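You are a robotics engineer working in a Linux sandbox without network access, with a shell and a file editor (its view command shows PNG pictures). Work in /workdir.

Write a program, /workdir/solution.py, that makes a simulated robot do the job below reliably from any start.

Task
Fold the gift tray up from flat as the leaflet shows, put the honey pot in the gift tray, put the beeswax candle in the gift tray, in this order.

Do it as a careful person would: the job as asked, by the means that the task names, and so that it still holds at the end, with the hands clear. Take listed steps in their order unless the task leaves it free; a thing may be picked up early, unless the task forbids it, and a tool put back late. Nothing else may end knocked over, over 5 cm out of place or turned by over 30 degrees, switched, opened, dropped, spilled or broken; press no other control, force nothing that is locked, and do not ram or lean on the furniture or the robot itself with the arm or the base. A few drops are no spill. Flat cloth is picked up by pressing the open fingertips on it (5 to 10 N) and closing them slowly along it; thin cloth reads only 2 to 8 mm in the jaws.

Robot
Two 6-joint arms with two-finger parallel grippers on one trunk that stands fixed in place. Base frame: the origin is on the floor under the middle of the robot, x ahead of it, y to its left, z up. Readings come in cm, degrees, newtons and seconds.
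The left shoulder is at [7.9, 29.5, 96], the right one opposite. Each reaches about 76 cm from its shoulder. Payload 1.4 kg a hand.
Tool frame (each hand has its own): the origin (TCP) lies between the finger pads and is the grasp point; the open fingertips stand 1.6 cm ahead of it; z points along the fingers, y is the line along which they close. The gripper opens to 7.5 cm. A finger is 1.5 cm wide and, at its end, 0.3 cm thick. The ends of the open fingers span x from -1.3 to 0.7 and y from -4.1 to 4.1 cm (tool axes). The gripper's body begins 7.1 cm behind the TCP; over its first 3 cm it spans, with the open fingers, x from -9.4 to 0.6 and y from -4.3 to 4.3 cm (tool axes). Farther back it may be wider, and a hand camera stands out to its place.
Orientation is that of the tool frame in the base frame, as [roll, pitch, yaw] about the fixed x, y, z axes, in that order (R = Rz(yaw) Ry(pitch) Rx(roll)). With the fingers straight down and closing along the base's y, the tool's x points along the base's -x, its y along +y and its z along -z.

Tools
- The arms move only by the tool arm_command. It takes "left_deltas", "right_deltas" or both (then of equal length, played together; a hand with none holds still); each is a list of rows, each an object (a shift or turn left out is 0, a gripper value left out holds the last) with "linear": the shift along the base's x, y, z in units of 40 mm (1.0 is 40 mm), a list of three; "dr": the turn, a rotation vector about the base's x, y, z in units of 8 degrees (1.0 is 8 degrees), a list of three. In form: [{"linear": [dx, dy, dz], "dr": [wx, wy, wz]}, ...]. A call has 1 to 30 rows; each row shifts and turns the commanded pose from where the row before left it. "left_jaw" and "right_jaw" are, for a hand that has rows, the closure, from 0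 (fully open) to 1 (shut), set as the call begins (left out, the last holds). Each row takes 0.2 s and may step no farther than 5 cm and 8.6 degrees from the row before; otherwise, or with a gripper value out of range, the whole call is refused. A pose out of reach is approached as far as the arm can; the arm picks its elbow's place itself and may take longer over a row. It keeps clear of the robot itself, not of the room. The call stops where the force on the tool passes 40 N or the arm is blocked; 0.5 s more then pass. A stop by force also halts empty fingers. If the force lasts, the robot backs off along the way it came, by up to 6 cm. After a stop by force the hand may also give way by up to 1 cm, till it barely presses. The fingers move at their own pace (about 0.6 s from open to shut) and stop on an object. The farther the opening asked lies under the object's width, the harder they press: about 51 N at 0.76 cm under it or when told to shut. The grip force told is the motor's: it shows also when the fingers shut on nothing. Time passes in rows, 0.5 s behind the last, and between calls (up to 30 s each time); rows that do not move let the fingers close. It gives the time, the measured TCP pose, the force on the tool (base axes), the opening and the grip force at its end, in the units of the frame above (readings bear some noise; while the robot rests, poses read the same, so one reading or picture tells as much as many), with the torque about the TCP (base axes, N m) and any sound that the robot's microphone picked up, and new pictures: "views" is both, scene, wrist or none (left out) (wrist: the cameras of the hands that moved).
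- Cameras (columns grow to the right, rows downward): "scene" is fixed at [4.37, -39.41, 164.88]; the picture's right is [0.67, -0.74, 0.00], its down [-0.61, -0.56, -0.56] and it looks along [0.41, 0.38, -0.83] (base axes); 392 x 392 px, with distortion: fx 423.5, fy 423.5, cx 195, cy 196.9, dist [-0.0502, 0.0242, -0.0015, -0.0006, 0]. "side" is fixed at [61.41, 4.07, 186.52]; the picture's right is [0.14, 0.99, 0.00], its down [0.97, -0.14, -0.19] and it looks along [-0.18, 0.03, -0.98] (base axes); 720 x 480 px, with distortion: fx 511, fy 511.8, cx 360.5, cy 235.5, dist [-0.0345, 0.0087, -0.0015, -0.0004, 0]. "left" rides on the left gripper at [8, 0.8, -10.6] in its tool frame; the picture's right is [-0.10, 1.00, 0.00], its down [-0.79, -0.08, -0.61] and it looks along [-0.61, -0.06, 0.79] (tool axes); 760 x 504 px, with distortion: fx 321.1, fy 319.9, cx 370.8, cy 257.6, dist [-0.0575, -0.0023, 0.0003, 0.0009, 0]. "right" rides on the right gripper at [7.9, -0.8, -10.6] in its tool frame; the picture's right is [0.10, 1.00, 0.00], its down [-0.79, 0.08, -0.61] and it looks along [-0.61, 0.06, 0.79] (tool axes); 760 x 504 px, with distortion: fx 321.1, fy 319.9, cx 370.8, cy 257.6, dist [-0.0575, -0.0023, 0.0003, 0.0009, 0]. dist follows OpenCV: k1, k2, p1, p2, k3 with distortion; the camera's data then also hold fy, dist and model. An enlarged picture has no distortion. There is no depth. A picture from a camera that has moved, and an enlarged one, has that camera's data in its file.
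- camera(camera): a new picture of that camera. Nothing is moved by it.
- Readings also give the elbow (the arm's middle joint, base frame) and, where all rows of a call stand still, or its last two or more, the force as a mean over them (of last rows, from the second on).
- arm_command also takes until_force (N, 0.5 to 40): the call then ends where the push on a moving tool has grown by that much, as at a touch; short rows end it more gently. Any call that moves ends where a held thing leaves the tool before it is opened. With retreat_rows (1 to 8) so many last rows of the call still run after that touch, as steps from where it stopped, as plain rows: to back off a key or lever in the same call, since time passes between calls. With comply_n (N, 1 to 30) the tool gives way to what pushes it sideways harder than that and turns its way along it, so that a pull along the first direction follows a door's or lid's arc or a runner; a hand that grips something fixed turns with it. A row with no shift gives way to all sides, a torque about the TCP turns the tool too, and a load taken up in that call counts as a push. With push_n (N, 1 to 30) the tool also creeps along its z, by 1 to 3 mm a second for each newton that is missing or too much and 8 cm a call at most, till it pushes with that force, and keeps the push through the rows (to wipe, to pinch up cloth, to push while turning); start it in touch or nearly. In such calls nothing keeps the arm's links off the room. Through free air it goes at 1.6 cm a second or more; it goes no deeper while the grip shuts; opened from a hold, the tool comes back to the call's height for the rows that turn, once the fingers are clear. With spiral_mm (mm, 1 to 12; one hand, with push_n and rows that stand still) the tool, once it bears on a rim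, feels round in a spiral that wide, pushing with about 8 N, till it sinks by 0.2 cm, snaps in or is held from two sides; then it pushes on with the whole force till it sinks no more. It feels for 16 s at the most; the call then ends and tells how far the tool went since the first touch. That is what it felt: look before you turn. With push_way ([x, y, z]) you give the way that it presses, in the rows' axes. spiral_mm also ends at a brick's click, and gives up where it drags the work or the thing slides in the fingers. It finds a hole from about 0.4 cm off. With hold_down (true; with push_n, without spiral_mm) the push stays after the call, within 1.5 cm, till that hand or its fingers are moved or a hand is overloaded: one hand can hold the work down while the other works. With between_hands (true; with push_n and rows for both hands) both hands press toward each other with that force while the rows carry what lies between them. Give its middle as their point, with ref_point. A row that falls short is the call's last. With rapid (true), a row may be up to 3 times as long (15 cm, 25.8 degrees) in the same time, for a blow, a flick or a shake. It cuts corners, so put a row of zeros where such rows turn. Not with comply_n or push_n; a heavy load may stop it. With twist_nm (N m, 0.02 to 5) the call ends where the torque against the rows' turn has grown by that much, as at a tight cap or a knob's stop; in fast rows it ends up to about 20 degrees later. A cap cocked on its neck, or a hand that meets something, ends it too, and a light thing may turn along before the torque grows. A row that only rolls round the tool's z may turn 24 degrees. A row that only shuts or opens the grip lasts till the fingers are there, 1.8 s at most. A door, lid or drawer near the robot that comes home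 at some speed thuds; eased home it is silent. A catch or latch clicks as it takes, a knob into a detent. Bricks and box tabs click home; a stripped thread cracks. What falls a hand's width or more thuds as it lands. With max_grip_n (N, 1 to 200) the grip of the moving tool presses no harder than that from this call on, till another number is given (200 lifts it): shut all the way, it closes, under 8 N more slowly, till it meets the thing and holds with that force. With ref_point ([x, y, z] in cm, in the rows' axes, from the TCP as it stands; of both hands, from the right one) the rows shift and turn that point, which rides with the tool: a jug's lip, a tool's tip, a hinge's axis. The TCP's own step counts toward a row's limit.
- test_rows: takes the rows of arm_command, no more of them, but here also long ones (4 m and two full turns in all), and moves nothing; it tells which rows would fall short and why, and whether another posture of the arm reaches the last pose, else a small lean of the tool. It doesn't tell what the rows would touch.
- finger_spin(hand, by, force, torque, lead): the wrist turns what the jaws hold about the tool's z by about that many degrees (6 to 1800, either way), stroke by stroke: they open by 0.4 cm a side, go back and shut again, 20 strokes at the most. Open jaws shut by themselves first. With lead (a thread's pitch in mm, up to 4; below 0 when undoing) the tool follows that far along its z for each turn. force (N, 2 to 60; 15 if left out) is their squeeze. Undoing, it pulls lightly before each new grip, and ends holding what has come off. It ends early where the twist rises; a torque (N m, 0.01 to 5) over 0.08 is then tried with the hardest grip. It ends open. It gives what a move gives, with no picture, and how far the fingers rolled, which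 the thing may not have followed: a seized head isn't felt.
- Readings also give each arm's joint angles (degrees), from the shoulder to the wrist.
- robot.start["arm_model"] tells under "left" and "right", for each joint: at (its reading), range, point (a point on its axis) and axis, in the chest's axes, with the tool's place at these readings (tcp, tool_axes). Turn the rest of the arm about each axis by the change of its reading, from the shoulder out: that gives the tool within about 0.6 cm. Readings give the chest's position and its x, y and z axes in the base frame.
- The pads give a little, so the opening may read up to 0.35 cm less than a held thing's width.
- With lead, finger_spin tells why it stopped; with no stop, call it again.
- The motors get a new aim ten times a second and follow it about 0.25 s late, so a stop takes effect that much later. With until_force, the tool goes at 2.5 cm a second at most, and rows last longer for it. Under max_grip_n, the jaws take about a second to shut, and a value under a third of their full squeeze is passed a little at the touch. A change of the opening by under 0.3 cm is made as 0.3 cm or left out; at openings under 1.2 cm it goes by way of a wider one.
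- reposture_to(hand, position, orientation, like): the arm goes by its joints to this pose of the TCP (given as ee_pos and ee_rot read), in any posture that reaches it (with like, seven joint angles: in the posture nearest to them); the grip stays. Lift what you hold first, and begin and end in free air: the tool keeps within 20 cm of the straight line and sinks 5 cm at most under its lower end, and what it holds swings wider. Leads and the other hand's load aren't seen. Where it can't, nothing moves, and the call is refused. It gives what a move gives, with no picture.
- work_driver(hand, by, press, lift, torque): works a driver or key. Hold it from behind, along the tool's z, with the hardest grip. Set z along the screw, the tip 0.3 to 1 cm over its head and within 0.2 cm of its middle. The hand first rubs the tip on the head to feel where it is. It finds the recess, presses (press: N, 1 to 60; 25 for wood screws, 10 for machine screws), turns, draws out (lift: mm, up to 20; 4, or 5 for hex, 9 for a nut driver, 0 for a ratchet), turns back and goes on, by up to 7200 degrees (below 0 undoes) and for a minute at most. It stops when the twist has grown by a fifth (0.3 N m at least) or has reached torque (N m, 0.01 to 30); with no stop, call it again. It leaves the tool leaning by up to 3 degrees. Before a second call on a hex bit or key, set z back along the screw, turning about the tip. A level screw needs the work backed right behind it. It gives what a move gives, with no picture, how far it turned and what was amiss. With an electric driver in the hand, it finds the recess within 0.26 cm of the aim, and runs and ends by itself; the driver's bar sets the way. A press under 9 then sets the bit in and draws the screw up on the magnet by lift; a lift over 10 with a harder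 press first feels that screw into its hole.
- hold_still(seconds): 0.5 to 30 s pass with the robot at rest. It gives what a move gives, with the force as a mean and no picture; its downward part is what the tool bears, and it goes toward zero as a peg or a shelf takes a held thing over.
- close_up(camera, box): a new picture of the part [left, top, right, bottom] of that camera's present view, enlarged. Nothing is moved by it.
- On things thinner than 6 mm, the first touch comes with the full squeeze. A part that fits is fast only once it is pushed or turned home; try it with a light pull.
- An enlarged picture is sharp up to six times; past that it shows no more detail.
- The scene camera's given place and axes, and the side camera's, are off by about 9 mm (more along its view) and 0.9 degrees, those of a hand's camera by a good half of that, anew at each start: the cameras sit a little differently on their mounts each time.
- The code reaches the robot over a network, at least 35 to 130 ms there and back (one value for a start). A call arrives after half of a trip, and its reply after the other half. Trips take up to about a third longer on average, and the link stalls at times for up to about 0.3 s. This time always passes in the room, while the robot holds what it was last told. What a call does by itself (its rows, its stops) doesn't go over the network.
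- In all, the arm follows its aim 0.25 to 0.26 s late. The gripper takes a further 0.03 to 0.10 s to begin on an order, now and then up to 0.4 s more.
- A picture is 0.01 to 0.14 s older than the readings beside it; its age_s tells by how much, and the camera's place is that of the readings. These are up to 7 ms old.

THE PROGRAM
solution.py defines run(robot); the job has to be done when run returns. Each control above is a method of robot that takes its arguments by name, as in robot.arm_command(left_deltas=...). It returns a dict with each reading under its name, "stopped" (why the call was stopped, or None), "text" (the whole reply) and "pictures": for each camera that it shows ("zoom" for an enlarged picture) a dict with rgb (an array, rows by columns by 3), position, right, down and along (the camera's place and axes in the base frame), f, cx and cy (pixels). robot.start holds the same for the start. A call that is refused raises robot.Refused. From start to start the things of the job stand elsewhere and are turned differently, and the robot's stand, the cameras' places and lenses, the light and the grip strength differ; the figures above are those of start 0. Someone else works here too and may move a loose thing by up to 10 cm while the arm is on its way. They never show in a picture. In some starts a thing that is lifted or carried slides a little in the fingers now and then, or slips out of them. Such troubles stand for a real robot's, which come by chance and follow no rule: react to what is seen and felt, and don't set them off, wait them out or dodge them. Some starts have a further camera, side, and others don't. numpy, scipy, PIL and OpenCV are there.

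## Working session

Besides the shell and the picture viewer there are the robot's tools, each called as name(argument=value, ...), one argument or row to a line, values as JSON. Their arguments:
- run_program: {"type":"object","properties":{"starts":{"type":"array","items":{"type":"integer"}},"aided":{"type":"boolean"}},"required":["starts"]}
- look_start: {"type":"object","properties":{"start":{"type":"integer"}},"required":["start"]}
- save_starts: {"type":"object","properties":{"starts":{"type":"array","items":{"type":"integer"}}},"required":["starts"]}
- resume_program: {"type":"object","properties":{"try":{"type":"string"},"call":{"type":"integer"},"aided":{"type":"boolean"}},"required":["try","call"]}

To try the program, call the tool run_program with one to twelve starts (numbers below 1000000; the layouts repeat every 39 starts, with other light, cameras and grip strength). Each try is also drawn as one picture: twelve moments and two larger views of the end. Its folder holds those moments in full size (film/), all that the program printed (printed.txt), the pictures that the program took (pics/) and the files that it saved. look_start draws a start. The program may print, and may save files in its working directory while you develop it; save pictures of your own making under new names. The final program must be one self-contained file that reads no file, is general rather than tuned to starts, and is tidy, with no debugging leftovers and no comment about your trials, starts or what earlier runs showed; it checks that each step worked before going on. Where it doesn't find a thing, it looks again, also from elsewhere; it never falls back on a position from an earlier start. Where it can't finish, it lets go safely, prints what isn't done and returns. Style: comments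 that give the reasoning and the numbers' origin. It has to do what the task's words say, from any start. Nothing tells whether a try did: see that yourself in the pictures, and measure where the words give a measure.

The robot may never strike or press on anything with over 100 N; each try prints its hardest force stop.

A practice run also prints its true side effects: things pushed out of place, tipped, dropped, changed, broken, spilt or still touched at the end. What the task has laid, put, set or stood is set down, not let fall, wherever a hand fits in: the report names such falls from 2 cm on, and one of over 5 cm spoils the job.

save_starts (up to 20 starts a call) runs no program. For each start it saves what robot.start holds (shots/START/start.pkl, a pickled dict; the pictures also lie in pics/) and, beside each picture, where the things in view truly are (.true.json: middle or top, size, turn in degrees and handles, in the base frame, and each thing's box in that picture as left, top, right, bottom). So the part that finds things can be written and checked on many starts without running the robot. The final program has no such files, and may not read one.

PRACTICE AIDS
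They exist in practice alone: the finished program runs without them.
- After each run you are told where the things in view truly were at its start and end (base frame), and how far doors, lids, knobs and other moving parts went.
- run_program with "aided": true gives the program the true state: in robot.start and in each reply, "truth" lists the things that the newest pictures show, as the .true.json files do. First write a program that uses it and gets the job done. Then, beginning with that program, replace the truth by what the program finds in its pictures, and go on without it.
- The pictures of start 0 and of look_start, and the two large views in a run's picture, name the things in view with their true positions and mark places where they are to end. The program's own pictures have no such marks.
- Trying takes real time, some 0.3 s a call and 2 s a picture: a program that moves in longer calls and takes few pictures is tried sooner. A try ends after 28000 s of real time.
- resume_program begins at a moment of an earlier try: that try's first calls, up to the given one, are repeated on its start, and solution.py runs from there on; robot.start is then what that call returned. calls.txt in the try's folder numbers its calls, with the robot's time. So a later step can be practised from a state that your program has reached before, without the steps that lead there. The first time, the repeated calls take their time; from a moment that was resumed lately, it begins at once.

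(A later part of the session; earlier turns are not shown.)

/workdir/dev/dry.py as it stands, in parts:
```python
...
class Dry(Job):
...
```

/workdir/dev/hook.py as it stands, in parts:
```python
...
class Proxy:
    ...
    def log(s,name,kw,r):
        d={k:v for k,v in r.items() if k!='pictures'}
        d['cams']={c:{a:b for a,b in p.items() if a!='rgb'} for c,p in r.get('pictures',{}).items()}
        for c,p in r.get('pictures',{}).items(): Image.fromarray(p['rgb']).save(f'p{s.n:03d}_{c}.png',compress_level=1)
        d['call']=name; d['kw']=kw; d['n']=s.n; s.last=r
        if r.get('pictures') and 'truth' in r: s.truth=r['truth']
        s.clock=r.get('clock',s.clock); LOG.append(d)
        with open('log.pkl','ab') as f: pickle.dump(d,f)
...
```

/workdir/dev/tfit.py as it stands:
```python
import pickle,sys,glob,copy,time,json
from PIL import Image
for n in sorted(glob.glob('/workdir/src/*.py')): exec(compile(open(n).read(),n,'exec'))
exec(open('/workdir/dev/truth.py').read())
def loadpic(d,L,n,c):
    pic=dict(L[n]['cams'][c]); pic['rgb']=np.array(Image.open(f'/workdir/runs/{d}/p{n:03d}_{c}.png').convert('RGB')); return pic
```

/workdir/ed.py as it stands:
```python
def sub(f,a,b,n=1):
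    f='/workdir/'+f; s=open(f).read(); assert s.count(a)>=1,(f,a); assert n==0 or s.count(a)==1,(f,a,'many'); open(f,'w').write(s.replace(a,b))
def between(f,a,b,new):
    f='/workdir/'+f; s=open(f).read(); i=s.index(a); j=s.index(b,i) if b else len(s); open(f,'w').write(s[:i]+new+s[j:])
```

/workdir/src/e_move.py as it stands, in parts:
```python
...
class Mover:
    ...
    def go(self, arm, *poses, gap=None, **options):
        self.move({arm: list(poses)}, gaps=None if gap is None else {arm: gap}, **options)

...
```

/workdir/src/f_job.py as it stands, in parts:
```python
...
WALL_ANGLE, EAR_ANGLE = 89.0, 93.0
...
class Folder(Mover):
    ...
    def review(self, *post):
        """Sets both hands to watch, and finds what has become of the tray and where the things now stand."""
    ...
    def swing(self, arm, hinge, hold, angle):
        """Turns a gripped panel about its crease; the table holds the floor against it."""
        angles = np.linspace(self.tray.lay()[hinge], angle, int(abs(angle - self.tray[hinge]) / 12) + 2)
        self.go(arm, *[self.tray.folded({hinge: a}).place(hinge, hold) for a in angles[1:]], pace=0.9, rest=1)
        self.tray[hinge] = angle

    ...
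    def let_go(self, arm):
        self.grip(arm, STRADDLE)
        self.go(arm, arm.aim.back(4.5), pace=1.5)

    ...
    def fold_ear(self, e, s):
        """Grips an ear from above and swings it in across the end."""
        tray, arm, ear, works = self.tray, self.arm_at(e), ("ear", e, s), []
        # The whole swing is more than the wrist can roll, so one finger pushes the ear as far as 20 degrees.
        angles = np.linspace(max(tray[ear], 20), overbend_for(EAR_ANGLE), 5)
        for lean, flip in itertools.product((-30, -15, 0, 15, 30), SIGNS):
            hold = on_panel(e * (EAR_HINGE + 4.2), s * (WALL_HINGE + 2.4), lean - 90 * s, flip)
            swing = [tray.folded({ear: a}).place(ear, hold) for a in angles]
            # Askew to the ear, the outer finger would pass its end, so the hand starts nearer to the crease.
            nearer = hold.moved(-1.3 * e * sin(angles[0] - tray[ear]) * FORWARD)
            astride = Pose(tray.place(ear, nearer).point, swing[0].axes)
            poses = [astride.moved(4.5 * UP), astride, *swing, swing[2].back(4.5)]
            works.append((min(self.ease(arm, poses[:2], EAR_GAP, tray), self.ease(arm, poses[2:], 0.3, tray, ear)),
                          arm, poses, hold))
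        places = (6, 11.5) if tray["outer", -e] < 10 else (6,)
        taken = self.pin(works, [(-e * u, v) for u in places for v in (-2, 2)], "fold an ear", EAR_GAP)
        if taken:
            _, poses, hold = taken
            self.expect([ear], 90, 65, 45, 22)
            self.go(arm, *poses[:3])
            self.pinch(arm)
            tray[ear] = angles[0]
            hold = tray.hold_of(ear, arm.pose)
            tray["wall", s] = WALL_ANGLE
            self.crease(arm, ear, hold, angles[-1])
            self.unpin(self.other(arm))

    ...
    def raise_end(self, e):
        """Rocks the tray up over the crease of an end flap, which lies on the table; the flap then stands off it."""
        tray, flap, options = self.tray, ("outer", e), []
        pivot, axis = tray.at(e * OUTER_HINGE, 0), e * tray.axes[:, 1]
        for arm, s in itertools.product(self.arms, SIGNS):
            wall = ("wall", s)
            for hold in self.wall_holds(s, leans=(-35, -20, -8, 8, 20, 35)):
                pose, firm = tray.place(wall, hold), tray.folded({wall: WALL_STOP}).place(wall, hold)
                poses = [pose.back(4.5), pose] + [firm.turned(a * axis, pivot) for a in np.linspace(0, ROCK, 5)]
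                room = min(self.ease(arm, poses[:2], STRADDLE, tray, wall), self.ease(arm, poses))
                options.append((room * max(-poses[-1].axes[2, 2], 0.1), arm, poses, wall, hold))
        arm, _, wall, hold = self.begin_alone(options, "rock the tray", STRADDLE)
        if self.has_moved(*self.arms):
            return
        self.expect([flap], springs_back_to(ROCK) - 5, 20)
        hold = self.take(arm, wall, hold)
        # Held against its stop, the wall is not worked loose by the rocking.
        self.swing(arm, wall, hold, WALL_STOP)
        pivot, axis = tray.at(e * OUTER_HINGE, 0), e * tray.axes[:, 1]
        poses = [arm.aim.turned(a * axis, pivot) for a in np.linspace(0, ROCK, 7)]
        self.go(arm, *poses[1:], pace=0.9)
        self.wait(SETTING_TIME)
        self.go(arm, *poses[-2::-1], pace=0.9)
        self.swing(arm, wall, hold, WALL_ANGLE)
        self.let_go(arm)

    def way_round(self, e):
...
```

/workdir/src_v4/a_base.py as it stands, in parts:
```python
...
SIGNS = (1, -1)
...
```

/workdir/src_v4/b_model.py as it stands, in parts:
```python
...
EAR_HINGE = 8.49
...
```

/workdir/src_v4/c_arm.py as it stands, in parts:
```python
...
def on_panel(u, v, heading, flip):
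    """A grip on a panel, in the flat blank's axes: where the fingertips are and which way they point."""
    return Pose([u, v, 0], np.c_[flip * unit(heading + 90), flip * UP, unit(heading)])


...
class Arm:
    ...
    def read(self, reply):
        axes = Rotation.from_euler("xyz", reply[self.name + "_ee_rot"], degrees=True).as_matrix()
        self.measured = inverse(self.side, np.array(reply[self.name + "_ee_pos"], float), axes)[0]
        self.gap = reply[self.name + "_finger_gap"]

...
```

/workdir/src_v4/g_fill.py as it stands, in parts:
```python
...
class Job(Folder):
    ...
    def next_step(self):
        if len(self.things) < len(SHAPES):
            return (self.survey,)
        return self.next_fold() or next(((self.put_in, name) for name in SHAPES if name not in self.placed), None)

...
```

```bash
cd /workdir && ./sum.sh 064 2>/dev/null | grep -E "##|fold_ear|raise_end" | cut -c1-170; grep -h "choose fold an ear" runs/064_start{38,6,13}/out.txt runs/062_start{2,16}/out.txt
```

```text
## 064_start13
8@151 fold_ear 1 1  E87/-37/-36/-36 | E89/-35/-36/-36
9@169 fold_ear 1 -1  E82/-37/91/-36 | E84/-35/91/-36
10@187 fold_ear 1 1  E91/-37/90/-36 | E93/-35/91/-36
11@205 fold_ear -1 1  E90/90/90/-36 | E93/90/91/-36
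12@223 fold_ear -1 -1  E90/90/90/88 | E93/90/91/90
13@241 raise_end 1  E91/89/91/88 O32/1/1/-1/1/1 | E92/90/90/90 O32/1/1/0/0/0
14@257 raise_end -1  E91/90/90/87 O32/1/1/33/1/2 | E92/89/90/89 O32/1/1/33/1/1
## 064_start28
11@204 fold_ear 1 1  E88/-11/-39/-39 | E91/-12/-38/-38
12@222 fold_ear 1 -1  E89/-11/90/-39 | E91/-12/90/-38
13@240 fold_ear -1 1 [right hand out of reach, approached as far as the arm can=r]  E89/90/90/-39 | E91/91/90/-38
14@259 fold_ear -1 -1  E89/90/89/87 | E90/91/90/90
15@277 raise_end 1  E89/91/90/88 O33/1/1/-1/1/2 | E90/91/89/90 O33/1/0/0/0/0
16@293 raise_end -1 [stopped=stopped in row 2 (right hand): the force on the too] **a move ended early (stopped in row 2 (right hand): the force on the tool passed its li
## 064_start29
11@204 fold_ear 1 1  E88/-36/-36/-36 | E91/-37/-33/-34
12@222 fold_ear 1 -1  E86/-37/89/-36 | E73/-37/90/-34
13@240 fold_ear -1 1  E85/90/89/-36 | E73/91/90/-33
14@258 fold_ear -1 -1  E80/90/89/87 | E73/91/90/90
15@276 fold_ear 1 1  E90/90/89/88 | E92/91/90/90
16@294 raise_end 1  E91/90/89/87 O33/1/2/-1/1/1 | E92/91/89/90 O33/1/1/0/0/0
17@310 raise_end -1  E90/91/89/87 O33/1/2/32/0/1 | E92/90/89/89 O33/1/1/32/1/1
## 064_start38
9@165 fold_ear 1 1  E88/-33/-39/-39 | E91/-36/-37/-37
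10@183 fold_ear 1 -1  E85/-34/90/-39 | E86/-36/90/-37
11@201 fold_ear -1 1  E84/89/90/-40 | E86/90/90/-37
12@219 fold_ear -1 -1  E84/86/89/88 | E86/80/90/90
13@237 raise_end 1 [stopped=stopped in row 2 (left hand): the force on the tool] **a move ended early (stopped in row 2 (left hand): the force on the tool passed its limi
14@260 fold_ear -1 1 **no posture was found to fold an ear fold_ear:1564 pin:1500 choose:1953 choose:1017**  E87/81/90/87 | E89/80/89/90
15@271 raise_end -1  E88/86/89/86 O32/3/2/33/1/1 | E89/89/89/89 O33/1/1/33/1/1
## 064_start41
13@276 fold_ear 1 1  E88/-32/-40/-40 | E91/-34/-39/-39
14@294 fold_ear 1 -1  E88/-33/90/-40 | E91/-34/90/-39
15@312 fold_ear -1 1  E89/88/89/-40 | E91/90/90/-39
16@330 fold_ear -1 -1  E89/88/89/88 | E90/74/90/90
17@348 raise_end 1  E89/88/90/87 O33/2/1/0/1/1 | E90/74/89/90 O33/1/1/0/0/0
18@365 raise_end -1  E89/88/90/88 O32/2/1/21/1/2 | E90/88/89/90 O32/1/1/22/1/1
19@381 raise_end -1  E88/89/90/88 O32/2/2/31/1/2 | E90/88/89/90 O32/1/1/31/1/1
## 064_start55
10@187 fold_ear 1 1  E88/-33/-39/-39 | E90/-36/-37/-37
11@205 fold_ear 1 -1  E86/-34/89/-39 | E74/-36/90/-37
12@223 fold_ear -1 1  E82/90/89/-39 | E74/91/90/-37
13@241 fold_ear 1 1  E89/91/90/-39 | E91/91/90/-37
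14@259 fold_ear -1 -1  E89/90/89/88 | E91/73/90/90
15@277 raise_end 1  E89/90/90/87 O33/2/1/-1/0/2 | E90/74/89/90 O33/1/0/0/0/0
16@293 raise_end -1  E89/89/89/87 O33/2/1/32/1/2 | E90/89/89/89 O33/1/0/32/1/1
## 064_start6
9@169 fold_ear 1 1  E87/-13/-11/-12 | E90/-14/-10/-10
10@187 fold_ear 1 -1  E88/-11/89/-12 | E90/-14/90/-10
11@205 fold_ear -1 1  E88/91/89/-12 | E90/91/90/-10
12@223 fold_ear -1 -1  E88/88/89/87 | E90/87/90/90
13@241 raise_end 1  E88/88/89/87 O32/1/1/0/-1/1 | E89/87/89/90 O32/1/1/1/0/0
14@257 raise_end -1  E88/89/89/87 O31/2/2/31/0/2 | E89/89/89/89 O32/1/1/31/1/1
## 064_start61
11@208 fold_ear 1 1  E88/-32/-39/-39 | E91/-33/-37/-37
12@226 fold_ear 1 -1  E87/-32/89/-38 | E73/-33/90/-37
13@244 fold_ear -1 1  E82/89/89/-39 | E73/90/90/-37
14@262 fold_ear 1 1  E89/90/89/-39 | E91/90/90/-37
15@280 fold_ear -1 -1  E89/89/89/87 | E91/90/90/90
16@298 raise_end 1  E90/90/90/87 O33/3/2/0/0/1 | E91/90/89/90 O33/1/1/0/0/0
17@314 raise_end -1  E90/90/89/87 O32/3/2/31/1/1 | E91/90/89/89 O33/1/1/32/1/1
   choose fold an ear 1422 best 1.4 took 1.4 [] l cam-179 tilt1 way179 r cam180 tilt28 way90
   choose fold an ear 952 best 0.7 took 0.7 [] l cam178 tilt31 way-2 r cam180 tilt35 way90
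   choose fold an ear 1050 best 2.0 took 2.0 [] r cam178 tilt14 way178 l cam180 tilt35 way-90
   choose fold an ear 696 best 0.9 took 0.9 [] r cam-178 tilt27 way2 l cam175 tilt35 way-120
   choose fold an ear 2088 best 1.4 took 1.4 [] l cam179 tilt4 way-3 r cam175 tilt35 way60
   choose fold an ear 1026 best 0.8 took 0.8 [] l cam175 tilt9 way-7 r cam139 tilt28 way90
   choose fold an ear 1053 best 2.1 took 2.1 [] r cam176 tilt12 way175 l cam180 tilt35 way-90
   choose fold an ear 702 best 0.9 took 0.9 [] r cam179 tilt24 way-0 l cam175 tilt35 way-120
   choose fold an ear 541 best 0.4 took 0.4 [] r cam-177 tilt15 way3 l cam180 tilt35 way-90
   choose fold an ear 1102 best 0.8 took 0.8 [] r cam179 tilt1 way179 l cam180 tilt28 way-90
   choose fold an ear 565 best 0.8 took 0.8 [] r cam151 tilt13 way-35 l cam180 tilt35 way-90
   choose fold an ear 578 best 0.3 took 0.3 [] l cam178 tilt15 way-2 r cam138 tilt35 way60
   choose fold an ear 876 best 1.0 took 1.0 [] l cam-178 tilt15 way2 r cam180 tilt21 way90
   choose fold an ear 2412 best 2.1 took 2.1 [] l cam-179 tilt12 way-179 r cam180 tilt35 way90
   choose fold an ear 1791 best 1.0 took 1.0 [] l cam177 tilt15 way-3 r cam180 tilt28 way90
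   choose fold an ear 1311 best 2.2 took 2.2 [] r cam177 tilt13 way177 l cam177 tilt28 way-120
   choose fold an ear 1314 best 1.1 took 1.1 [] r cam-180 tilt12 way1 l cam175 tilt35 way-120
   choose fold an ear 2196 best 2.1 took 2.0 [] l cam168 tilt14 way169 r cam180 tilt35 way90
   choose fold an ear 1644 best 0.9 took 0.9 [] l cam165 tilt13 way-16 r cam141 tilt35 way90
   choose fold an ear 1332 best 2.1 took 2.0 [] r cam177 tilt15 way178 l cam180 tilt35 way-90
   choose fold an ear 1329 best 1.0 took 1.0 [] r cam-180 tilt9 way1 l cam175 tilt35 way-120
```

```bash
cd /workdir && cat dev/dry.py; cat dry.sh; diff <(sed -n '/def fold_ear/,/def straighten/p' src_v4/f_job.py) <(sed -n '/def fold_ear/,/def straighten/p' src/f_job.py)
```

```text
# dry run of the planning on all layouts: the tray does what the program expects
exec(open('/workdir/dev/tfit.py').read())
import traceback
LAY=np.load('/workdir/layouts.npy')
class Dry(Job):
    def __init__(s,k,verbose):
        class R: start=pickle.load(open(f'/workdir/shots/{k}/start.pkl','rb'))
        Job.__init__(s,R); s.k=k; s.log=[]; s.verbose=verbose; s.rows=0
        _,edge,dx,y,yaw,px,py,cx,cy,*_=LAY[k]; s.edge=edge
        s.tray.state[[0,1,5]]=edge+dx,y,wrap(yaw,180)
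        s.things={'honey pot':np.array([edge+px,py,74]),'beeswax candle':np.array([edge+cx,cy,74])}
        rng=np.random.default_rng(k+SEED)
        for a in s.arms: a.error[6:12]=rng.normal(size=6)*[1,1,1,1.5,1.5,2]*0.8
        s.travel({a:Pose([34,30*a.side,CRUISE+4],pointing(180)) for a in s.arms})
    def call(s,control,**kw):
        for a in s.arms:
            a.measured=a.planned.copy()
            if a.name+'_jaw' in kw: a.gap=max(getattr(s,'ming',0.2),7.5*(1-kw[a.name+'_jaw']))
        s.rows+=max([len(v) for k,v in kw.items() if 'deltas' in k]+[0])+2.5+5*kw.get('seconds',0)
        s.heard+='click'
        return {'stopped':None}
    def look(s,*a,guesses=(),**k):
        s.looks=getattr(s,'looks',0)+len(a)
        if guesses: s.tray.state[:]=guesses[0].state
        return []
    def picture(s,arm): return None,None
    def notice(s,*a,**k): return list(s.things)
    def holds(s,*a): return True
    def peek(s,arm): pass
    def seat_tabs(s,*a):
        s.ming=0.9; Job.seat_tabs(s,*a); s.ming=0.2
    def objection(s,paths,margin=0): return next((a.name+" hand" for a,p in paths.items() if s.spare(a,p)<0.5),"")
    def choose(s,options,what,*a,**k):
        options=list(options); t=time.time()
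        r=Job.choose(s,options,what,*a,**k); best=max(o[0] for o in options)
        s.log.append('%s %.1f'%(what.split()[0],best))
        if s.verbose: print('   ',what,len(options),'%.1f'%best,[x for x in r[1:] if isinstance(x,(tuple,int,float))],*[f'{arm.name[0]} {p[-1].point} cam{angle_of(*p[-1].axes[:2,0]):.0f} tilt{np.degrees(np.arccos(-p[-1].axes[2,2])):.0f} way{angle_of(*p[-1].axes[:2,2]):.0f}' for arm,p in r[0].items()])
        return r
SEED=0
real_contrast=edge_contrast
def edge_contrast(view,state,*spot): return real_contrast(view,state,*spot) if view else 2-abs(state.face(*spot)[0][2]-TABLE-3)
def find_table_edge(*a): return None
if __name__=='__main__':
    k1=int(sys.argv[1]); ks=[int(x) for x in sys.argv[2:]] or range(39)
    for k in ks:
        t=time.time(); j=Dry(k,len(ks)<3)
        try:
            for _ in range(k1):
                step=j.next_step()
                if not step: break
                step[0](*step[1:]); j.review()
            r='ok'
        except Failed as e:
            r='FAILED '+str(e)
            if len(ks)<3: traceback.print_exc()
        print(k,'e%.0f'%j.edge,'(%.0f,%.0f)'%tuple(j.tray.middle[:2]),r,'|',', '.join(j.log),'| %.0fs cpu %.0fs'%(j.rows*0.2,time.time()-t),flush=True)
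#!/bin/bash
cd /workdir; python3 dev/dry.py ${1:-30} $(seq 0 2 38) > /tmp/a & python3 dev/dry.py ${1:-30} $(seq 1 2 37) > /tmp/b; wait; cat /tmp/a /tmp/b | sort -n | sed -E 's/no posture was found to//; s/, (.)[a-z]* / \1/g' | cut -c1-200
16c16
<         taken = self.pin(works, [(-e * u, v) for u in places for v in (-2, 2)], tray, "fold an ear", EAR_GAP)
---
>         taken = self.pin(works, [(-e * u, v) for u in places for v in (-2, 2)], "fold an ear", EAR_GAP)
```

```bash
cd /workdir && cp -r src src_v5 && cat > /tmp/t.py <<'E'
import sys
sys.argv=['x']
__name__='x'
exec(open('/workdir/dev/dry.py').read())
for k in (0,2,6):
    j=Dry(k,False)
    pin0=j.pin
    def pin(works,spots,what,*a):
        if 'ear' in what:
            print(k,[ '%.1f'%w[0] for w in works])
        return pin0(works,spots,what,*a)
    j.pin=pin
    for _ in range(30):
        step=j.next_step()
        if step[0].__name__=='raise_end': break
        if step[0].__name__=='fold_ear': print(step[1:], 'yaw %.0f'%j.tray.yaw,end=' ')
        step[0](*step[1:]); j.review()
E
python3 /tmp/t.py
```

```text
(1, 1) yaw 90 0 ['-13.6', '-1.3', '-13.8', '1.8', '-13.9', '1.2', '-14.1', '0.7', '-14.4', '0.3']
(1, -1) yaw 90 0 ['-10.5', '-4.5', '-10.0', '-0.6', '-9.6', '-0.2', '-9.2', '0.7', '-9.1', '1.1']
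(-1, 1) yaw 90 0 ['-2.3', '-10.2', '-0.2', '-10.2', '1.1', '-10.4', '1.8', '-10.9', '-4.5', '-11.4']
(-1, -1) yaw 90 0 ['0.1', '-12.4', '0.7', '-12.4', '-0.2', '-12.4', '-3.1', '-12.4', '-6.7', '-12.4']
(1, 1) yaw 90 2 ['-13.2', '-2.1', '-13.2', '1.8', '-13.1', '1.1', '-13.2', '0.7', '-13.3', '0.3']
(1, -1) yaw 90 2 ['-10.9', '-6.0', '-10.7', '-0.6', '-10.5', '-0.2', '-10.3', '0.7', '-10.3', '1.2']
(-1, 1) yaw 90 2 ['-1.2', '-11.5', '0.7', '-11.4', '1.1', '-11.5', '1.8', '-11.8', '-4.2', '-12.0']
(-1, -1) yaw 90 2 ['1.1', '-12.1', '0.7', '-12.1', '-0.2', '-12.1', '-0.6', '-12.1', '-5.3', '-12.1']
(1, 1) yaw 90 6 ['-13.2', '-4.6', '-13.2', '1.8', '-13.1', '1.1', '-13.2', '0.7', '-13.3', '0.3']
(1, -1) yaw 90 6 ['-11.0', '-6.0', '-10.8', '-2.3', '-10.7', '-0.2', '-10.6', '0.7', '-10.6', '1.2']
(-1, 1) yaw 90 6 ['-0.3', '-12.5', '0.7', '-12.3', '1.1', '-12.3', '1.8', '-12.4', '-4.4', '-12.4']
(-1, -1) yaw 90 6 ['1.2', '-11.4', '0.7', '-11.3', '-0.2', '-11.4', '-2.1', '-11.6', '-6.0', '-11.7']
```

```bash
cd /workdir && python3 - <<'E'
exec(open('/workdir/ed.py').read())
sub('src/f_job.py','''        for lean, flip in itertools.product((-30, -15, 0, 15, 30), SIGNS):
            hold = on_panel(e * (EAR_HINGE + 4.2)''','''        # A hand that leans farther than this reaches over the end's other ear and knocks it out again.
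        for lean, flip in itertools.product((-15, 0, 15), SIGNS):
            hold = on_panel(e * (EAR_HINGE + 4.2)''')
E
sed -n '/=== step 13 /,/=== step 14 /p' runs/064_start38/out.txt | cut -c1-220; sed -n '/=== step 16 /,/=== step 17 /p' runs/064_start28/out.txt | cut -c1-220
```

```text
=== step 13 call 237 t427
>>> raise_end [1]
   test left  (row 4: the arm would meet the other arm; short by 0.7 cm and 3.0 degr
   choose rock the tray 144 best 1.6 took 1.6 [('wall', 1)] l cam88 tilt57 way-95 r cam165 tilt23 way65
240 t434 begin_alone:1179 l 31.2,-0.7,6.9 off -0.2,-0.2,0.1 0° gap 2.99
240 t434 begin_alone:1179 r 36.0,-20.6,29.6 off -0.1,0.1,-0.0 0° gap 3.03
242 fit129 l ok 104/142 m9 (37.0,-0.2,0.0) y89.4 W89/88 E84/86/89/88 O-1/1/0/1/0/0
242 fit130 r ok 58/74 m3 (37.0,-0.2,-0.0) y89.4 W89/88 E84/85/89/87 O-1/1/0/0/0/0
243 t437 take:1392 l 31.3,-0.1,2.5 off -0.2,-0.0,0.3 0° gap 2.99
244 t438 take:1393 l 31.3,-0.1,2.5 off -0.1,-0.2,0.2 0° gap 0.2
245 t439 swing:1270 l 31.5,-0.3,2.6 off 0.2,-0.1,0.2 1° gap 0.2
246 t442 raise_end:1611 l 31.6,7.3,9.3 off 0.4,0.2,0.0 1° gap 0.2
248 t450 raise_end:1613 l 31.5,-0.3,2.6 off 0.4,-0.7,0.3 2° gap 0.2
   !! 249 ['stopped=stopped in row 2 (left hand): the force on the tool passed its limit at 40 N (the readings are from after the stop); the commanded pose is now the measured one']
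249 t451 swing:1270 l 31.7,-0.3,2.7 off 0.0,0.0,0.0 0° gap 0.2
FAILED a move ended early (stopped in row 2 (left hand): the force on the tool passed its limit at 40 N (the readings are from after the stop); the commanded pose is now the measured one) raise_end:1614 swing:1270
250 t453 back_off:1825 l 31.7,-0.3,2.7 off -0.0,-0.0,0.0 0° gap 2.21
251 t454 back_off:1825 r 36.0,-20.6,29.8 off -0.0,0.0,-0.0 0° gap 5.0
253 t457 back_off:1833 r 35.5,-26.0,32.5 off -0.1,-0.0,-0.0 0° gap 5.0
255 t463 back_off:1833 l 31.8,26.0,14.0 off -0.3,-0.2,0.0 1° gap 2.21
258 t470 review:1189 l 36.0,13.9,20.6 off -0.2,0.1,-0.4 1° gap 2.21
258 t470 review:1189 r 36.0,-14.3,20.6 off -0.2,-0.3,-0.5 1° gap 5.0
260 fit131 l ok 224/251 m3 (37.4,-0.1,-0.0) y90.0 W91/88 E86/84/89/87 O33/2/1/0/0/1 | T (36.5,-0.4,0.0) y89.0 W91/90 E89/80/89/90 O33/1/1/0/0/0
260 fit132 r ok 234/255 m4 (37.3,-0.1,-0.0) y89.7 W91/88 E87/82/89/87 O33/2/1/0/0/1
260 fit133 l ok 224/251 m6 (37.4,-0.1,-0.0) y90.0 W91/88 E86/85/89/87 O33/2/1/0/0/1
260 fit134 r ok 232/256 m4 (37.3,-0.1,-0.0) y89.6 W91/88 E87/82/89/87 O33/2/1/0/0/1
260 fit135 l ok 225/251 m21 (37.4,-0.1,-0.0) y89.9 W91/88 E86/85/88/87 O32/2/1/0/0/1
260 fit136 r ok 234/256 m4 (37.3,-0.1,-0.0) y89.6 W91/88 E87/82/89/87 O33/3/1/0/0/1
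   notice h [49.9 33.5] T[49.6, 32.8, 77.2] b [ 53.2 -35.1] T[51.7, -35.2, 76.7] 0.0s
<<< (37.3,-0.1,-0.0) y89.7 W91/88 E87/82/89/87 O33/2/1/0/0/1 | T (36.5,-0.4,0.0) y89.0 W91/90 E89/80/89/90 O33/1/1/0/0/0 edge 28.7
=== step 14 call 260 t470
=== step 16 call 293 t543
>>> raise_end [-1]
   choose rock the tray 144 best 1.6 took 1.6 [('wall', 1)] r cam-89 tilt57 way95 l cam-165 tilt21 way-63
295 t549 begin_alone:1179 r 34.9,2.0,6.9 off -0.1,-0.1,-0.2 1° gap 3.01
295 t549 begin_alone:1179 l 39.9,24.8,29.6 off 0.2,-0.0,0.0 0° gap 3.01
297 fit152 l ok 73/90 m2 (40.9,4.4,-0.0) y89.8 W88/88 E89/90/90/88 O33/2/1/-1/1/2
297 fit153 r ok 128/151 m7 (40.8,4.3,0.0) y89.9 W87/88 E88/91/89/88 O32/2/2/-1/1/2
298 t552 take:1392 r 35.1,1.3,2.5 off -0.2,0.0,0.2 0° gap 3.01
299 t553 take:1393 r 35.1,1.3,2.5 off -0.0,0.1,0.1 0° gap 0.21
300 t555 swing:1270 r 35.3,1.4,2.5 off 0.2,-0.1,0.3 1° gap 0.21
301 t558 raise_end:1611 r 35.3,-4.3,6.4 off 0.4,-0.5,0.2 2° gap 0.21
303 t565 raise_end:1613 r 35.3,1.4,2.5 off 0.5,0.7,0.2 2° gap 0.21
   !! 304 ['stopped=stopped in row 2 (right hand): the force on the tool passed its limit at 40 N (the readings are from after the stop); the commanded pose is now the measured one']
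304 t566 swing:1270 r 35.6,1.4,2.9 off 0.0,0.0,0.0 0° gap 0.21
FAILED a move ended early (stopped in row 2 (right hand): the force on the tool passed its limit at 40 N (the readings are from after the stop); the commanded pose is now the measured one) raise_end:1614 swing:1270
305 t568 back_off:1825 l 40.0,24.8,29.8 off 0.0,0.0,0.0 0° gap 5.0
306 t570 back_off:1825 r 35.6,1.4,2.9 off -0.1,0.0,0.0 0° gap 2.2
308 t576 back_off:1833 r 35.6,-26.0,14.0 off -0.2,0.2,-0.4 1° gap 2.2
311 t583 review:1189 l 39.8,18.4,20.6 off -0.2,-0.0,-0.5 1° gap 5.0
311 t583 review:1189 r 39.8,-9.8,20.6 off -0.1,0.0,-0.2 0° gap 2.2
313 fit154 l ok 215/253 m7 (41.1,4.2,-0.0) y89.3 W88/88 E89/91/89/89 O32/2/1/32/2/3 | T (40.2,3.6,0.0) y89.0 W87/89 E90/90/89/89 O33/1/0/33/1/1
313 fit155 r ok 230/254 m4 (41.2,4.1,0.0) y89.3 W88/88 E89/91/90/88 O32/2/2/32/1/2
313 fit156 l ok 216/253 m9 (41.1,4.2,-0.0) y89.3 W88/88 E89/91/89/89 O32/2/1/32/2/3
313 fit157 r ok 231/254 m4 (41.2,4.1,0.0) y89.3 W88/88 E89/91/90/88 O32/2/2/32/1/2
313 fit158 l ok 213/252 m23 (41.1,4.2,0.0) y89.3 W88/88 E89/91/89/89 O32/2/1/30/3/3
313 fit159 r ok 231/254 m5 (41.2,4.1,0.0) y89.3 W88/88 E89/90/90/88 O32/2/2/32/2/2
   notice h [59.6 45.1] T[59.0, 43.9, 77.2] b [ 55.3 -12.7] T[54.0, -13.3, 76.7] 0.0s
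<<< (41.2,4.1,0.0) y89.3 W88/88 E89/91/90/88 O32/2/2/32/1/2 | T (40.2,3.6,0.0) y89.0 W87/89 E90/90/89/89 O33/1/0/33/1/1 edge 33.9
=== step 17 call 313 t583
```

```bash
cd /workdir && ./sum.sh 064 | grep -E "##|first_wall|second_wall|slide|\*\*" | cut -c1-200
```

```text
## 064_start13
1@14 slide  (36.5,2.0) y2.2
2@32 first_wall   W63/1 | W64/1
3@53 second_wall -1  W62/62 | W64/63
## 064_start28
1@14 slide  (47.0,4.2) y2.1
2@32 slide  (43.4,3.8) y2.7
3@46 first_wall   W63/1 | W64/1
4@67 second_wall -1  W63/63 | W63/64
8@142 set_wall -1 [stopped=stopped in row 15 (right hand): the arm was blocked] **a move ended early (stopped in row 15 (right hand): the arm was blocked (hand on something outside); the commanded pos
16@293 raise_end -1 [stopped=stopped in row 2 (right hand): the force on the too] **a move ended early (stopped in row 2 (right hand): the force on the tool passed its limit at 40 N (the readings are 
## 064_start29
1@14 slide  (47.6,2.0) y-21.4
2@28 slide  (43.1,0.2) y-1.5
3@46 first_wall  **the wall's edge was not seen first_wall:1384 scoop:1326**  W0/1 |
4@65 slide  (43.7,0.2) y2.9
5@79 first_wall   W1/58 | W1/61
6@104 second_wall 1  W63/58 | W64/60
## 064_start38
1@14 slide  (40.0,-0.3) y13.9
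2@28 slide  (38.5,0.0) y1.1
3@46 first_wall   W62/1 | W63/1
4@67 second_wall -1  W62/62 | W62/64
13@237 raise_end 1 [stopped=stopped in row 2 (left hand): the force on the tool] **a move ended early (stopped in row 2 (left hand): the force on the tool passed its limit at 40 N (the readings are fr
14@260 fold_ear -1 1 **no posture was found to fold an ear fold_ear:1564 pin:1500 choose:1953 choose:1017**  E87/81/90/87 | E89/80/89/90
## 064_start41
1@14 slide  (31.4,0.3) y27.8
2@32 slide  (30.6,0.2) y10.6
3@46 slide  (31.0,-0.0) y2.1
4@64 first_wall  [right hand out of reach, approached as far as the arm can=r] **a move ended early (right hand out of reach, approached as far as the arm can) first_wall:1384 scoop:1321 tip:1382**  |
5@95 first_wall  [right hand out of reach, approached as far as the arm can=r] **a move ended early (right hand out of reach, approached as far as the arm can) first_wall:1384 scoop:1321 tip:1382**  |
6@122 first_wall   W63/1 | W64/1
7@154 second_wall -1  W62/64 | W63/65
## 064_start55
1@14 slide  (35.5,-0.7) y49.7
2@28 slide  (33.3,-1.0) y13.3
3@42 slide  (31.6,-0.0) y3.5
4@56 first_wall   W63/1 | W63/1
5@88 second_wall -1  W62/65 | W62/64
## 064_start6
1@14 slide  (45.6,0.1) y12.2
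2@32 slide  (42.1,-0.1) y1.4
3@50 first_wall   W62/1 | W64/1
4@71 second_wall -1  W61/63 | W63/64
## 064_start61
1@14 slide  (36.7,0.4) y-19.9
2@32 slide  (33.7,-0.2) y-3.0
3@50 first_wall  (left) **a move ended early (stopped in row 10 (left hand): the held thing left the tool; the commanded pose is now the measured one**  W1/2 | W0/1
4@75 slide  (33.2,-0.9) y-3.0
5@89 first_wall   W0/62 | W1/64
6@110 second_wall 1  W63/62 | W64/63
18@330 roll_end 1 [stopped=stopped in row 1 (right hand): the force on the too] **a move ended early (stopped in row 1 (right hand): the force on the tool passed its limit at 40 N (the readings are fr
```

```bash
cd /workdir && cat > /tmp/f.py <<'E'
import pickle,sys,glob,numpy as np
def load(d):
    L=[];f=open(d+'/log.pkl','rb')
    while True:
        try:L.append(pickle.load(f))
        except EOFError: return L
d=glob.glob('/workdir/runs/'+sys.argv[1]+'*')[0]
a,b=int(sys.argv[2]),int(sys.argv[3])
for r in load(d):
    if a<=r['n']<=b and 'left_force' in r: print(r['n'],r['call'],r['left_force'],r['right_force'],r['left_finger_gap'],r['right_finger_gap'],r['stopped'])
E
python3 /tmp/f.py 064_start38 243 250; python3 /tmp/f.py 064_start28 281 305;  sed -n '/=== step 8 /,/=== step 9 /p' runs/064_start28/out.txt | cut -c1-200
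```

```text
243 arm_command [-0.4, -0.2, 2.2] [-1.2, 0.5, -3.3] 2.99 3.03 None
244 arm_command [-1.9, 2.2, 5.1] [0.2, 1.5, -1.6] 0.2 3.03 None
245 arm_command [-3.6, 6.0, 0.9] [-0.4, 1.3, -3.8] 0.2 3.03 None
246 arm_command [0.9, 1.5, 5.9] [0.6, 0.8, -2.2] 0.2 3.03 None
247 hold_still [0.5, 0.9, 6.0] [0.9, 0.6, -1.1] 0.2 3.03 None
248 arm_command [-3.6, 4.9, 0.5] [-0.1, 1.1, -1.1] 0.2 3.03 None
249 arm_command [-3.2, 5.4, 0.3] [0.7, 0.5, 0.2] 0.2 3.03 stopped in row 2 (left hand): the force on the tool passed its limit at 40 N (the readings are from after the stop); the commanded pose is now the measured one
250 arm_command [-1.4, 4.4, -0.6] [1.6, 0.5, 0.4] 2.21 3.03 None
282 arm_command [-0.5, -0.9, 1.4] [0.0, 1.1, -3.3] 3.01 3.01 None
283 arm_command [-2.9, 0.2, 4.6] [-0.8, 1.2, -3.2] 0.21 3.01 None
284 arm_command [-5.0, 5.0, 1.1] [-0.8, 0.9, -2.5] 0.21 3.01 None
285 arm_command [0.3, 0.7, 7.0] [0.5, 1.6, -2.0] 0.21 3.01 None
286 hold_still [0.8, 1.0, 6.4] [0.4, 0.9, -1.8] 0.21 3.01 None
287 arm_command [-3.0, 4.4, 0.8] [1.2, 0.8, -2.1] 0.21 3.01 None
288 arm_command [3.8, -5.9, 1.0] [-0.1, 1.3, -1.3] 0.21 3.01 None
289 arm_command [2.4, -2.6, 0.1] [0.6, -0.1, -2.0] 3.01 3.01 None
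290 arm_command [0.7, 0.1, -1.4] [0.7, 1.2, -2.1] 3.01 3.01 None
291 arm_command [6.9, -0.4, 1.1] [0.4, -1.8, 2.5] 3.01 3.01 None
295 arm_command [0.4, -0.8, -2.5] [-0.6, -1.0, 1.7] 3.01 3.01 None
298 arm_command [-0.7, -0.8, -2.0] [0.0, 0.7, 2.3] 3.01 3.01 None
299 arm_command [0.1, -0.5, -2.5] [-0.6, 1.2, 3.8] 3.01 0.21 None
300 arm_command [0.1, -0.9, -2.3] [-7.7, -7.5, 0.5] 3.01 0.21 None
301 arm_command [0.3, -2.0, -1.8] [0.2, -0.3, 3.9] 3.01 0.21 None
302 hold_still [0.3, 0.2, -1.9] [0.8, -0.1, 4.4] 3.01 0.21 None
303 arm_command [0.7, -0.8, -0.9] [-4.2, -6.0, 0.7] 3.01 0.21 None
304 arm_command [0.1, -0.3, -0.8] [-5.1, -5.8, 0.4] 3.01 0.21 stopped in row 2 (right hand): the force on the tool passed its limit at 40 N (the readings are from after the stop); the commanded pose is now the measured one
305 arm_command [0.3, 0.5, 0.7] [-5.1, -6.7, -0.1] 5.0 0.21 None
=== step 8 call 142 t236
>>> set_wall [-1]
   choose push a wall over 180 best 0.2 took 0.2 [] r cam-90 tilt35 way90 l cam-137 tilt21 way-90
144 t244 pin:1502 r 51.8,0.1,8.2 off 0.1,-0.2,0.0 0° gap 0.0
144 t244 pin:1502 l 38.7,8.5,8.1 off -0.2,0.1,-0.1 1° gap 0.0
146 fit66 l ok 153/161 m4 (41.3,4.1,0.0) y87.9 W87/61 E-13/-12/0/-1 O-1/1/1/0/0/0
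146 fit67 r ok 150/176 m3 (41.3,4.1,0.0) y87.9 W87/62 E-12/-12/0/-1 O-2/2/2/0/0/0
147 t247 press:898 l 38.7,8.5,1.4 off -0.3,0.2,-0.1 1° gap 0.0
148 t251 press:903 l 39.0,8.3,0.6 off -0.0,0.2,-0.3 1° gap 0.0 F [  0.   0. -11.]
149 fit68 r ok 102/155 m1 (41.3,4.0,0.0) y88.1 W87/62 E-12/-12/0/-1 O-2/2/2/0/1/0
150 t255 set_wall:1536 r 49.3,0.1,3.3 off 0.5,-0.5,-0.8 1° gap 0.0
151 t256 insist:919 r 48.5,0.2,3.6 off 0.5,0.1,-0.3 1° gap 0.0 F [-1.  1.  1.]
152 t257 insist:919 r 47.8,0.2,3.8 off 0.6,0.1,-0.3 0° gap 0.0 F [-1.  1.  1.]
153 t258 insist:919 r 47.0,0.9,4.3 off 0.2,-0.3,-0.5 0° gap 0.0 F [-2.  0.  2.]
154 t259 insist:919 r 46.2,1.5,4.6 off 0.4,-0.2,-0.3 0° gap 0.0 F [-2.  1.  2.]
155 t260 insist:919 r 45.5,1.5,4.3 off 0.9,0.1,0.2 1° gap 0.0 F [-3.  1.  3.]
156 t261 insist:919 r 44.8,1.5,3.9 off 0.7,0.1,0.3 1° gap 0.0 F [-4.  1.  3.]
157 t262 insist:919 r 44.2,1.5,3.4 off 0.3,0.2,0.3 0° gap 0.0 F [-5.  1.  2.]
158 t263 insist:919 r 43.7,1.5,2.8 off 0.5,0.2,0.8 1° gap 0.0 F [-5.  1.  2.]
   !! 159 ['stopped=stopped in row 15 (right hand): the arm was blocked (hand on something outside); the commanded pose is now the measured one']
159 t268 set_wall:1539 r 44.3,1.8,3.1 off 0.0,0.0,0.0 0° gap 0.0
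FAILED a move ended early (stopped in row 15 (right hand): the arm was blocked (hand on something outside); the commanded pose is now the measured one) set_wall:1539
161 t274 back_off:1833 r 44.2,-26.0,14.0 off -1.3,-0.5,-0.7 3° gap 0.0
163 t279 back_off:1833 l 39.0,26.0,14.0 off -0.0,0.2,-0.4 1° gap 0.0
166 t285 review:1189 l 40.4,18.1,20.6 off -0.0,0.1,-0.1 0° gap 0.0
166 t285 review:1189 r 40.4,-10.1,20.6 off 0.1,-0.0,0.1 0° gap 0.0
168 fit69 l ok 207/236 m25 (39.1,3.5,-0.0) y74.2 W86/80 E-12/-12/-11/-23 O-2/2/2/0/1/0 | T (38.2,3.3,0.0) y73.0 W86/81 E-12/-12/-8/-8
168 fit70 r ok 221/234 m8 (39.1,3.8,-0.0) y74.0 W86/80 E-13/-13/-11/-10 O-2/3/2/0/0/0
168 fit71 l BAD 67/249 m16 (41.3,4.0,0.0) y88.1 W87/94 E-12/-12/-42/-42 O-2/2/2/0/1/0
168 fit72 r BAD 75/282 m10 (41.3,4.0,0.0) y88.1 W87/94 E-12/-12/-42/-42 O-2/2/2/0/1/0
168 fit73 l ok 229/240 m24 (39.0,3.6,-0.0) y73.9 W86/80 E-12/-12/-10/-10 O-2/2/1/0/1/1
168 fit74 r ok 221/234 m5 (39.1,3.8,-0.0) y74.0 W86/80 E-12/-13/-10/-10 O-2/2/2/0/0/0
168 fit75 l ok 224/236 m29 (39.1,3.5,-0.0) y74.2 W86/80 E-13/-12/-10/-8 O-1/2/1/0/1/0
168 fit76 r ok 221/234 m6 (39.1,3.7,-0.0) y74.0 W86/80 E-13/-13/-10/-9 O-2/2/2/0/0/0
   notice h [59.3 45.1] T[59.0, 43.9, 77.2] b [ 55.6 -12.6] T[54.0, -13.3, 76.7] 0.0s
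<<< (39.1,3.8,-0.0) y74.0 W86/80 E-12/-13/-10/-10 O-2/2/2/0/0/0 | T (38.2,3.3,0.0) y73.0 W86/81 E-12/-12/-8/-8 edge 34.0
=== step 9 call 168 t285
```

```bash
cd /workdir && python3 - <<'E'
exec(open('/workdir/ed.py').read())
sub('src/f_job.py','''        self.go(arm, *poses[-2::-1], pace=0.9)
        self.swing(arm, wall, hold, WALL_ANGLE)
        self.let_go(arm)
''','''        self.go(arm, *poses[-2::-1], pace=0.9)
        self.let_go(arm)
        tray[wall] = WALL_ANGLE
''')
E
sed -n '/=== step 3 /,/=== step 4 /p' runs/064_start29/out.txt | cut -c1-200; sed -n '/=== step 5 /,/=== step 6 /p' runs/064_start29/out.txt | cut -c1-200 | head -20; sed -n '/=== step 3 /,/=== step 4 /p' runs/064_start61/out.txt | cut -c1-200
```

```text
=== step 3 call 46 t60
>>> first_wall []
   choose seesaw the blank 768 best 2.2 took 2.2 [('wall', 1), 2.6] l cam-169 tilt37 way-35 r cam165 tilt22 way64
48 t68 first_wall:1375 l 49.6,11.7,6.3 off -0.3,0.1,-0.3 1° gap 5.45
48 t68 first_wall:1375 r 34.3,-2.0,3.5 off 0.0,0.3,-0.2 0° gap 0.0
50 fit25 l ok 106/141 m5 (43.1,0.3,-0.0) y-1.3 E1/0/1/1 O1/0/1/1/0/-1
50 fit26 r ok 113/146 m18 (42.9,0.3,0.0) y-1.2 E1/2/1/0 O1/0/0/3/0/-1
51 t71 first_wall:1378 l 49.6,11.7,3.3 off -0.0,0.0,0.0 0° gap 5.45
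51 t71 first_wall:1378 r 30.8,-2.0,0.5 off -0.1,-0.2,-0.1 1° gap 0.0
52 t72 tip:1382 r 30.8,-2.0,0.0 off -0.1,-0.2,-0.1 0° gap 0.0 F [ 0.  0. -2.]
54 t74 tip:1382 r 30.8,-2.0,0.3 off -0.5,-0.5,-0.1 1° gap 0.0 F [ 0.  0. -1.]
FAILED the wall's edge was not seen first_wall:1384 scoop:1326
56 t76 back_off:1825 l 49.6,11.7,3.3 off 0.0,-0.2,0.4 1° gap 7.45
58 t81 back_off:1833 l 48.1,26.0,14.0 off 0.2,0.1,-0.2 1° gap 7.45
60 t86 back_off:1833 r 31.1,-26.0,14.0 off -0.2,0.1,-0.0 1° gap 0.0
63 t91 review:1189 l 42.0,14.4,20.6 off -0.1,-0.2,-0.2 0° gap 7.45
63 t91 review:1189 r 42.0,-13.9,20.6 off 0.2,-0.1,0.1 1° gap 0.0
65 fit27 l ok 166/197 m28 (41.0,2.2,0.0) y13.2 W0/1 E1/2/1/1 O1/0/0/3/0/-1 | T (39.6,2.9,0.1) y13.0 O0/0/0/-2/0/0
65 fit28 r ok 163/194 m3 (41.0,2.4,-0.0) y13.3 W0/1 E1/2/0/1 O0/0/1/3/0/-1
   notice h [56.3 38.6] T[54.6, 38.7, 77.2] b [ 61.3 -23.3] T[59.5, -22.4, 76.7] 0.0s
<<< (41.0,2.4,-0.0) y13.3 W0/1 E1/2/0/1 O0/0/1/3/0/-1 | T (39.6,2.9,0.1) y13.0 O0/0/0/-2/0/0 edge 34.3
=== step 4 call 65 t91
=== step 5 call 79 t109
>>> first_wall []
   choose seesaw the blank 768 best 2.2 took 2.2 [('wall', -1), 2.6] r cam171 tilt37 way36 l cam-165 tilt22 way-64
81 t116 first_wall:1375 r 48.0,-11.2,6.3 off -0.4,-0.2,-0.5 1° gap 5.54
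81 t116 first_wall:1375 l 34.5,4.1,3.6 off -0.2,0.1,-0.2 0° gap 0.0
83 fit35 l ok 131/148 m16 (43.5,0.3,0.0) y2.9 W1/1 E1/4/0/0 O0/0/1/2/-1/-2
83 fit36 r ok 113/149 m5 (43.6,0.2,0.0) y2.9 W0/1 E1/4/1/0 O0/0/1/1/-1/-2
84 t119 first_wall:1378 r 48.0,-11.2,3.3 off -0.1,-0.2,0.1 0° gap 5.54
84 t119 first_wall:1378 l 31.0,4.1,0.6 off -0.4,0.4,-0.2 1° gap 0.0
85 t121 tip:1382 l 31.0,4.1,0.0 off -0.4,0.3,-0.1 1° gap 0.0 F [ 0.  0. -2.]
87 t122 tip:1382 l 31.0,4.1,0.3 off -0.4,0.3,-0.3 1° gap 0.0 F [ 0.  0. -1.]
89 t124 tip:1382 l 31.0,4.1,0.6 off -0.6,0.3,-0.3 2° gap 0.0
91 t126 scoop:1331 r 47.3,-6.7,4.0 off -0.3,-0.2,-0.3 1° gap 5.54
92 t129 first_wall:1385 l 34.5,4.1,3.6 off 0.0,-0.3,0.2 1° gap 0.0
93 t132 first_wall:1386 l 42.6,14.3,20.6 off 0.0,0.2,-0.3 1° gap 0.0
94 t134 stand_up:1338 r 47.3,-6.7,4.0 off -0.1,-0.0,-0.0 0° gap 0.24
95 fit37 l ok 137/170 m10 (43.1,2.4,1.5) l-7,1 y7.9 W0/18 E1/4/1/0 O0/0/1/2/-1/-2 | T (41.7,3.6,1.4) l8,0 y9.0 W3/14 E1/0/0/0 O0/0/0/-2/0/0
96 t136 stand_up:1346 l 42.2,22.8,31.1 off 0.2,-0.5,0.2 1° gap 0.0
97 t140 swing:1270 r 46.4,-1.0,4.2 off 0.6,1.7,1.3 4° gap 0.19
99 t147 swing:1270 r 46.9,-4.5,4.3 off 0.8,-0.0,0.9 2° gap 0.16
=== step 3 call 50 t61
>>> first_wall []
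   choose seesaw the blank 768 best 2.2 took 2.2 [('wall', 1), 2.6] l cam-177 tilt27 way-58 r cam166 tilt25 way74
52 t68 first_wall:1375 l 40.6,11.0,6.2 off -0.2,0.0,-0.4 1° gap 5.46
52 t68 first_wall:1375 r 24.4,-2.0,3.5 off -0.3,0.0,-0.1 1° gap 0.0
54 fit27 l ok 117/147 m2 (33.8,-0.2,-0.0) y-2.9 E2/-1/1/3 O1/0/1/-2/2/2
54 fit28 r ok 98/125 m14 (33.6,-0.1,0.0) y-3.0 E1/1/1/1 O1/0/0/2/2/2
55 t71 first_wall:1378 l 40.6,11.0,3.2 off -0.0,0.0,0.0 1° gap 5.46
55 t71 first_wall:1378 r 20.9,-2.0,0.5 off 0.2,-0.3,-0.1 1° gap 0.0
56 t72 tip:1382 r 20.9,-2.0,0.0 off -0.1,-0.2,-0.2 0° gap 0.0 F [ 0.  0. -1.]
58 t73 tip:1382 r 20.9,-2.0,0.3 off -0.2,-0.3,-0.3 1° gap 0.0 F [ 0.  0. -1.]
60 t75 tip:1382 r 20.9,-2.0,0.6 off -0.2,-0.3,-0.2 1° gap 0.0
62 t77 scoop:1331 l 40.2,6.5,3.5 off -0.2,-0.0,-0.1 0° gap 5.46
63 t80 first_wall:1385 r 24.4,-2.0,3.5 off -0.1,-0.1,-0.3 0° gap 0.0
64 t83 first_wall:1386 r 32.6,-14.2,20.6 off 0.4,-0.2,-0.0 1° gap 0.0
65 t85 stand_up:1338 l 40.2,6.5,3.5 off -0.2,-0.1,-0.2 1° gap 0.21
66 fit29 r ok 119/154 m16 (32.4,-2.3,1.4) l3,-1 y-9.9 W24/0 E2/1/1/1 O1/0/1/2/2/2 | T (31.4,-3.0,1.4) l7,0 y-11.0 W4/1 O0/0/0/-2/0/0
67 t86 stand_up:1346 r 31.5,-22.7,31.0 off 0.6,0.2,0.3 2° gap 0.0
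   !! 68 ['stopped=stopped in row 10 (left hand): the held thing left the tool; the commanded pose is now the measured one']
68 t90 swing:1270 l 39.3,3.2,4.7 off 0.0,0.0,0.0 0° gap 0.0
FAILED a move ended early (stopped in row 10 (left hand): the held thing left the tool; the commanded pose is now the measured one) first_wall:1387 stand_up:1347 crease:1275 swing:1270
70 t95 back_off:1833 l 38.4,26.0,14.0 off 0.1,0.1,-0.2 1° gap 0.0
73 t99 review:1189 l 31.5,11.8,20.6 off -0.2,0.3,-0.4 1° gap 0.0
73 t99 review:1189 r 31.5,-16.4,20.6 off -0.2,-0.3,-0.3 1° gap 0.0
75 fit30 l BAD 59/195 m4 (32.4,-2.3,0.0) y-9.9 W63/0 E2/1/1/1 O1/0/1/2/2/2 | T (30.0,-7.7,0.0) y-15.0 W0/1 O0/0/0/-1/0/0
75 fit31 r BAD 1/180 m7 (32.4,-2.3,0.0) y-9.9 W63/0 E2/1/1/1 O1/0/1/2/2/2
75 fit32 l BAD 60/189 m9 (32.4,-2.3,0.0) y-9.9 W45/0 E2/1/1/1 O1/0/1/2/2/2
75 fit33 r BAD 1/182 m7 (32.4,-2.3,0.0) y-9.9 W45/0 E2/1/1/1 O1/0/1/2/2/2
75 fit34 l BAD 65/225 m21 (32.4,-2.3,0.0) y-9.9 W22/0 E2/1/1/1 O1/0/1/2/2/2
75 fit35 r BAD 1/194 m7 (32.4,-2.3,0.0) y-9.9 W22/0 E2/1/1/1 O1/0/1/2/2/2
75 fit36 l BAD 20/199 m3 (32.4,-2.3,0.0) y-9.9 E2/1/1/1 O1/0/1/2/2/2
75 fit37 r BAD 0/182 m9 (32.4,-2.3,0.0) y-9.9 E2/1/1/1 O1/0/1/2/2/2
75 fit38 l ok 126/190 m2 (31.2,-8.0,0.0) y-14.8 W61/2 E3/1/1/1 O1/0/1/2/2/2
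75 fit39 r ok 87/156 m3 (31.2,-7.7,-0.0) y-14.7 W62/2 E3/2/1/1 O1/0/1/2/2/2
75 fit40 l ok 124/195 m6 (31.2,-8.0,0.0) y-14.7 W60/2 E4/1/1/1 O1/0/1/2/2/2
75 fit41 r ok 86/155 m4 (31.2,-7.8,-0.0) y-14.7 W60/2 E4/1/1/1 O1/0/1/2/2/2
75 fit42 l ok 187/216 m11 (31.2,-7.8,0.0) y-15.1 W1/2 E1/-2/1/1 O1/0/1/2/2/2
75 fit43 r ok 141/169 m4 (31.2,-7.7,-0.0) y-14.8 W1/2 E1/-2/1/1 O0/0/1/2/2/2
75 fit44 l ok 187/216 m4 (31.2,-7.9,0.0) y-15.1 W0/2 E2/-2/1/1 O1/0/1/2/2/2
75 fit45 r ok 141/169 m4 (31.2,-7.7,-0.0) y-14.8 W0/2 E1/-2/1/1 O0/0/1/2/2/2
   notice h [45.3 33.7] T[43.9, 33.1, 77.2] b [ 47.2 -29. ] T[45.3, -28.9, 76.7] 0.0s
<<< (31.2,-7.7,-0.0) y-14.8 W1/2 E1/-2/1/1 O0/0/1/2/2/2 | T (30.0,-7.7,0.0) y-15.0 W0/1 O0/0/0/-1/0/0 edge 24.2
=== step 4 call 75 t99
```

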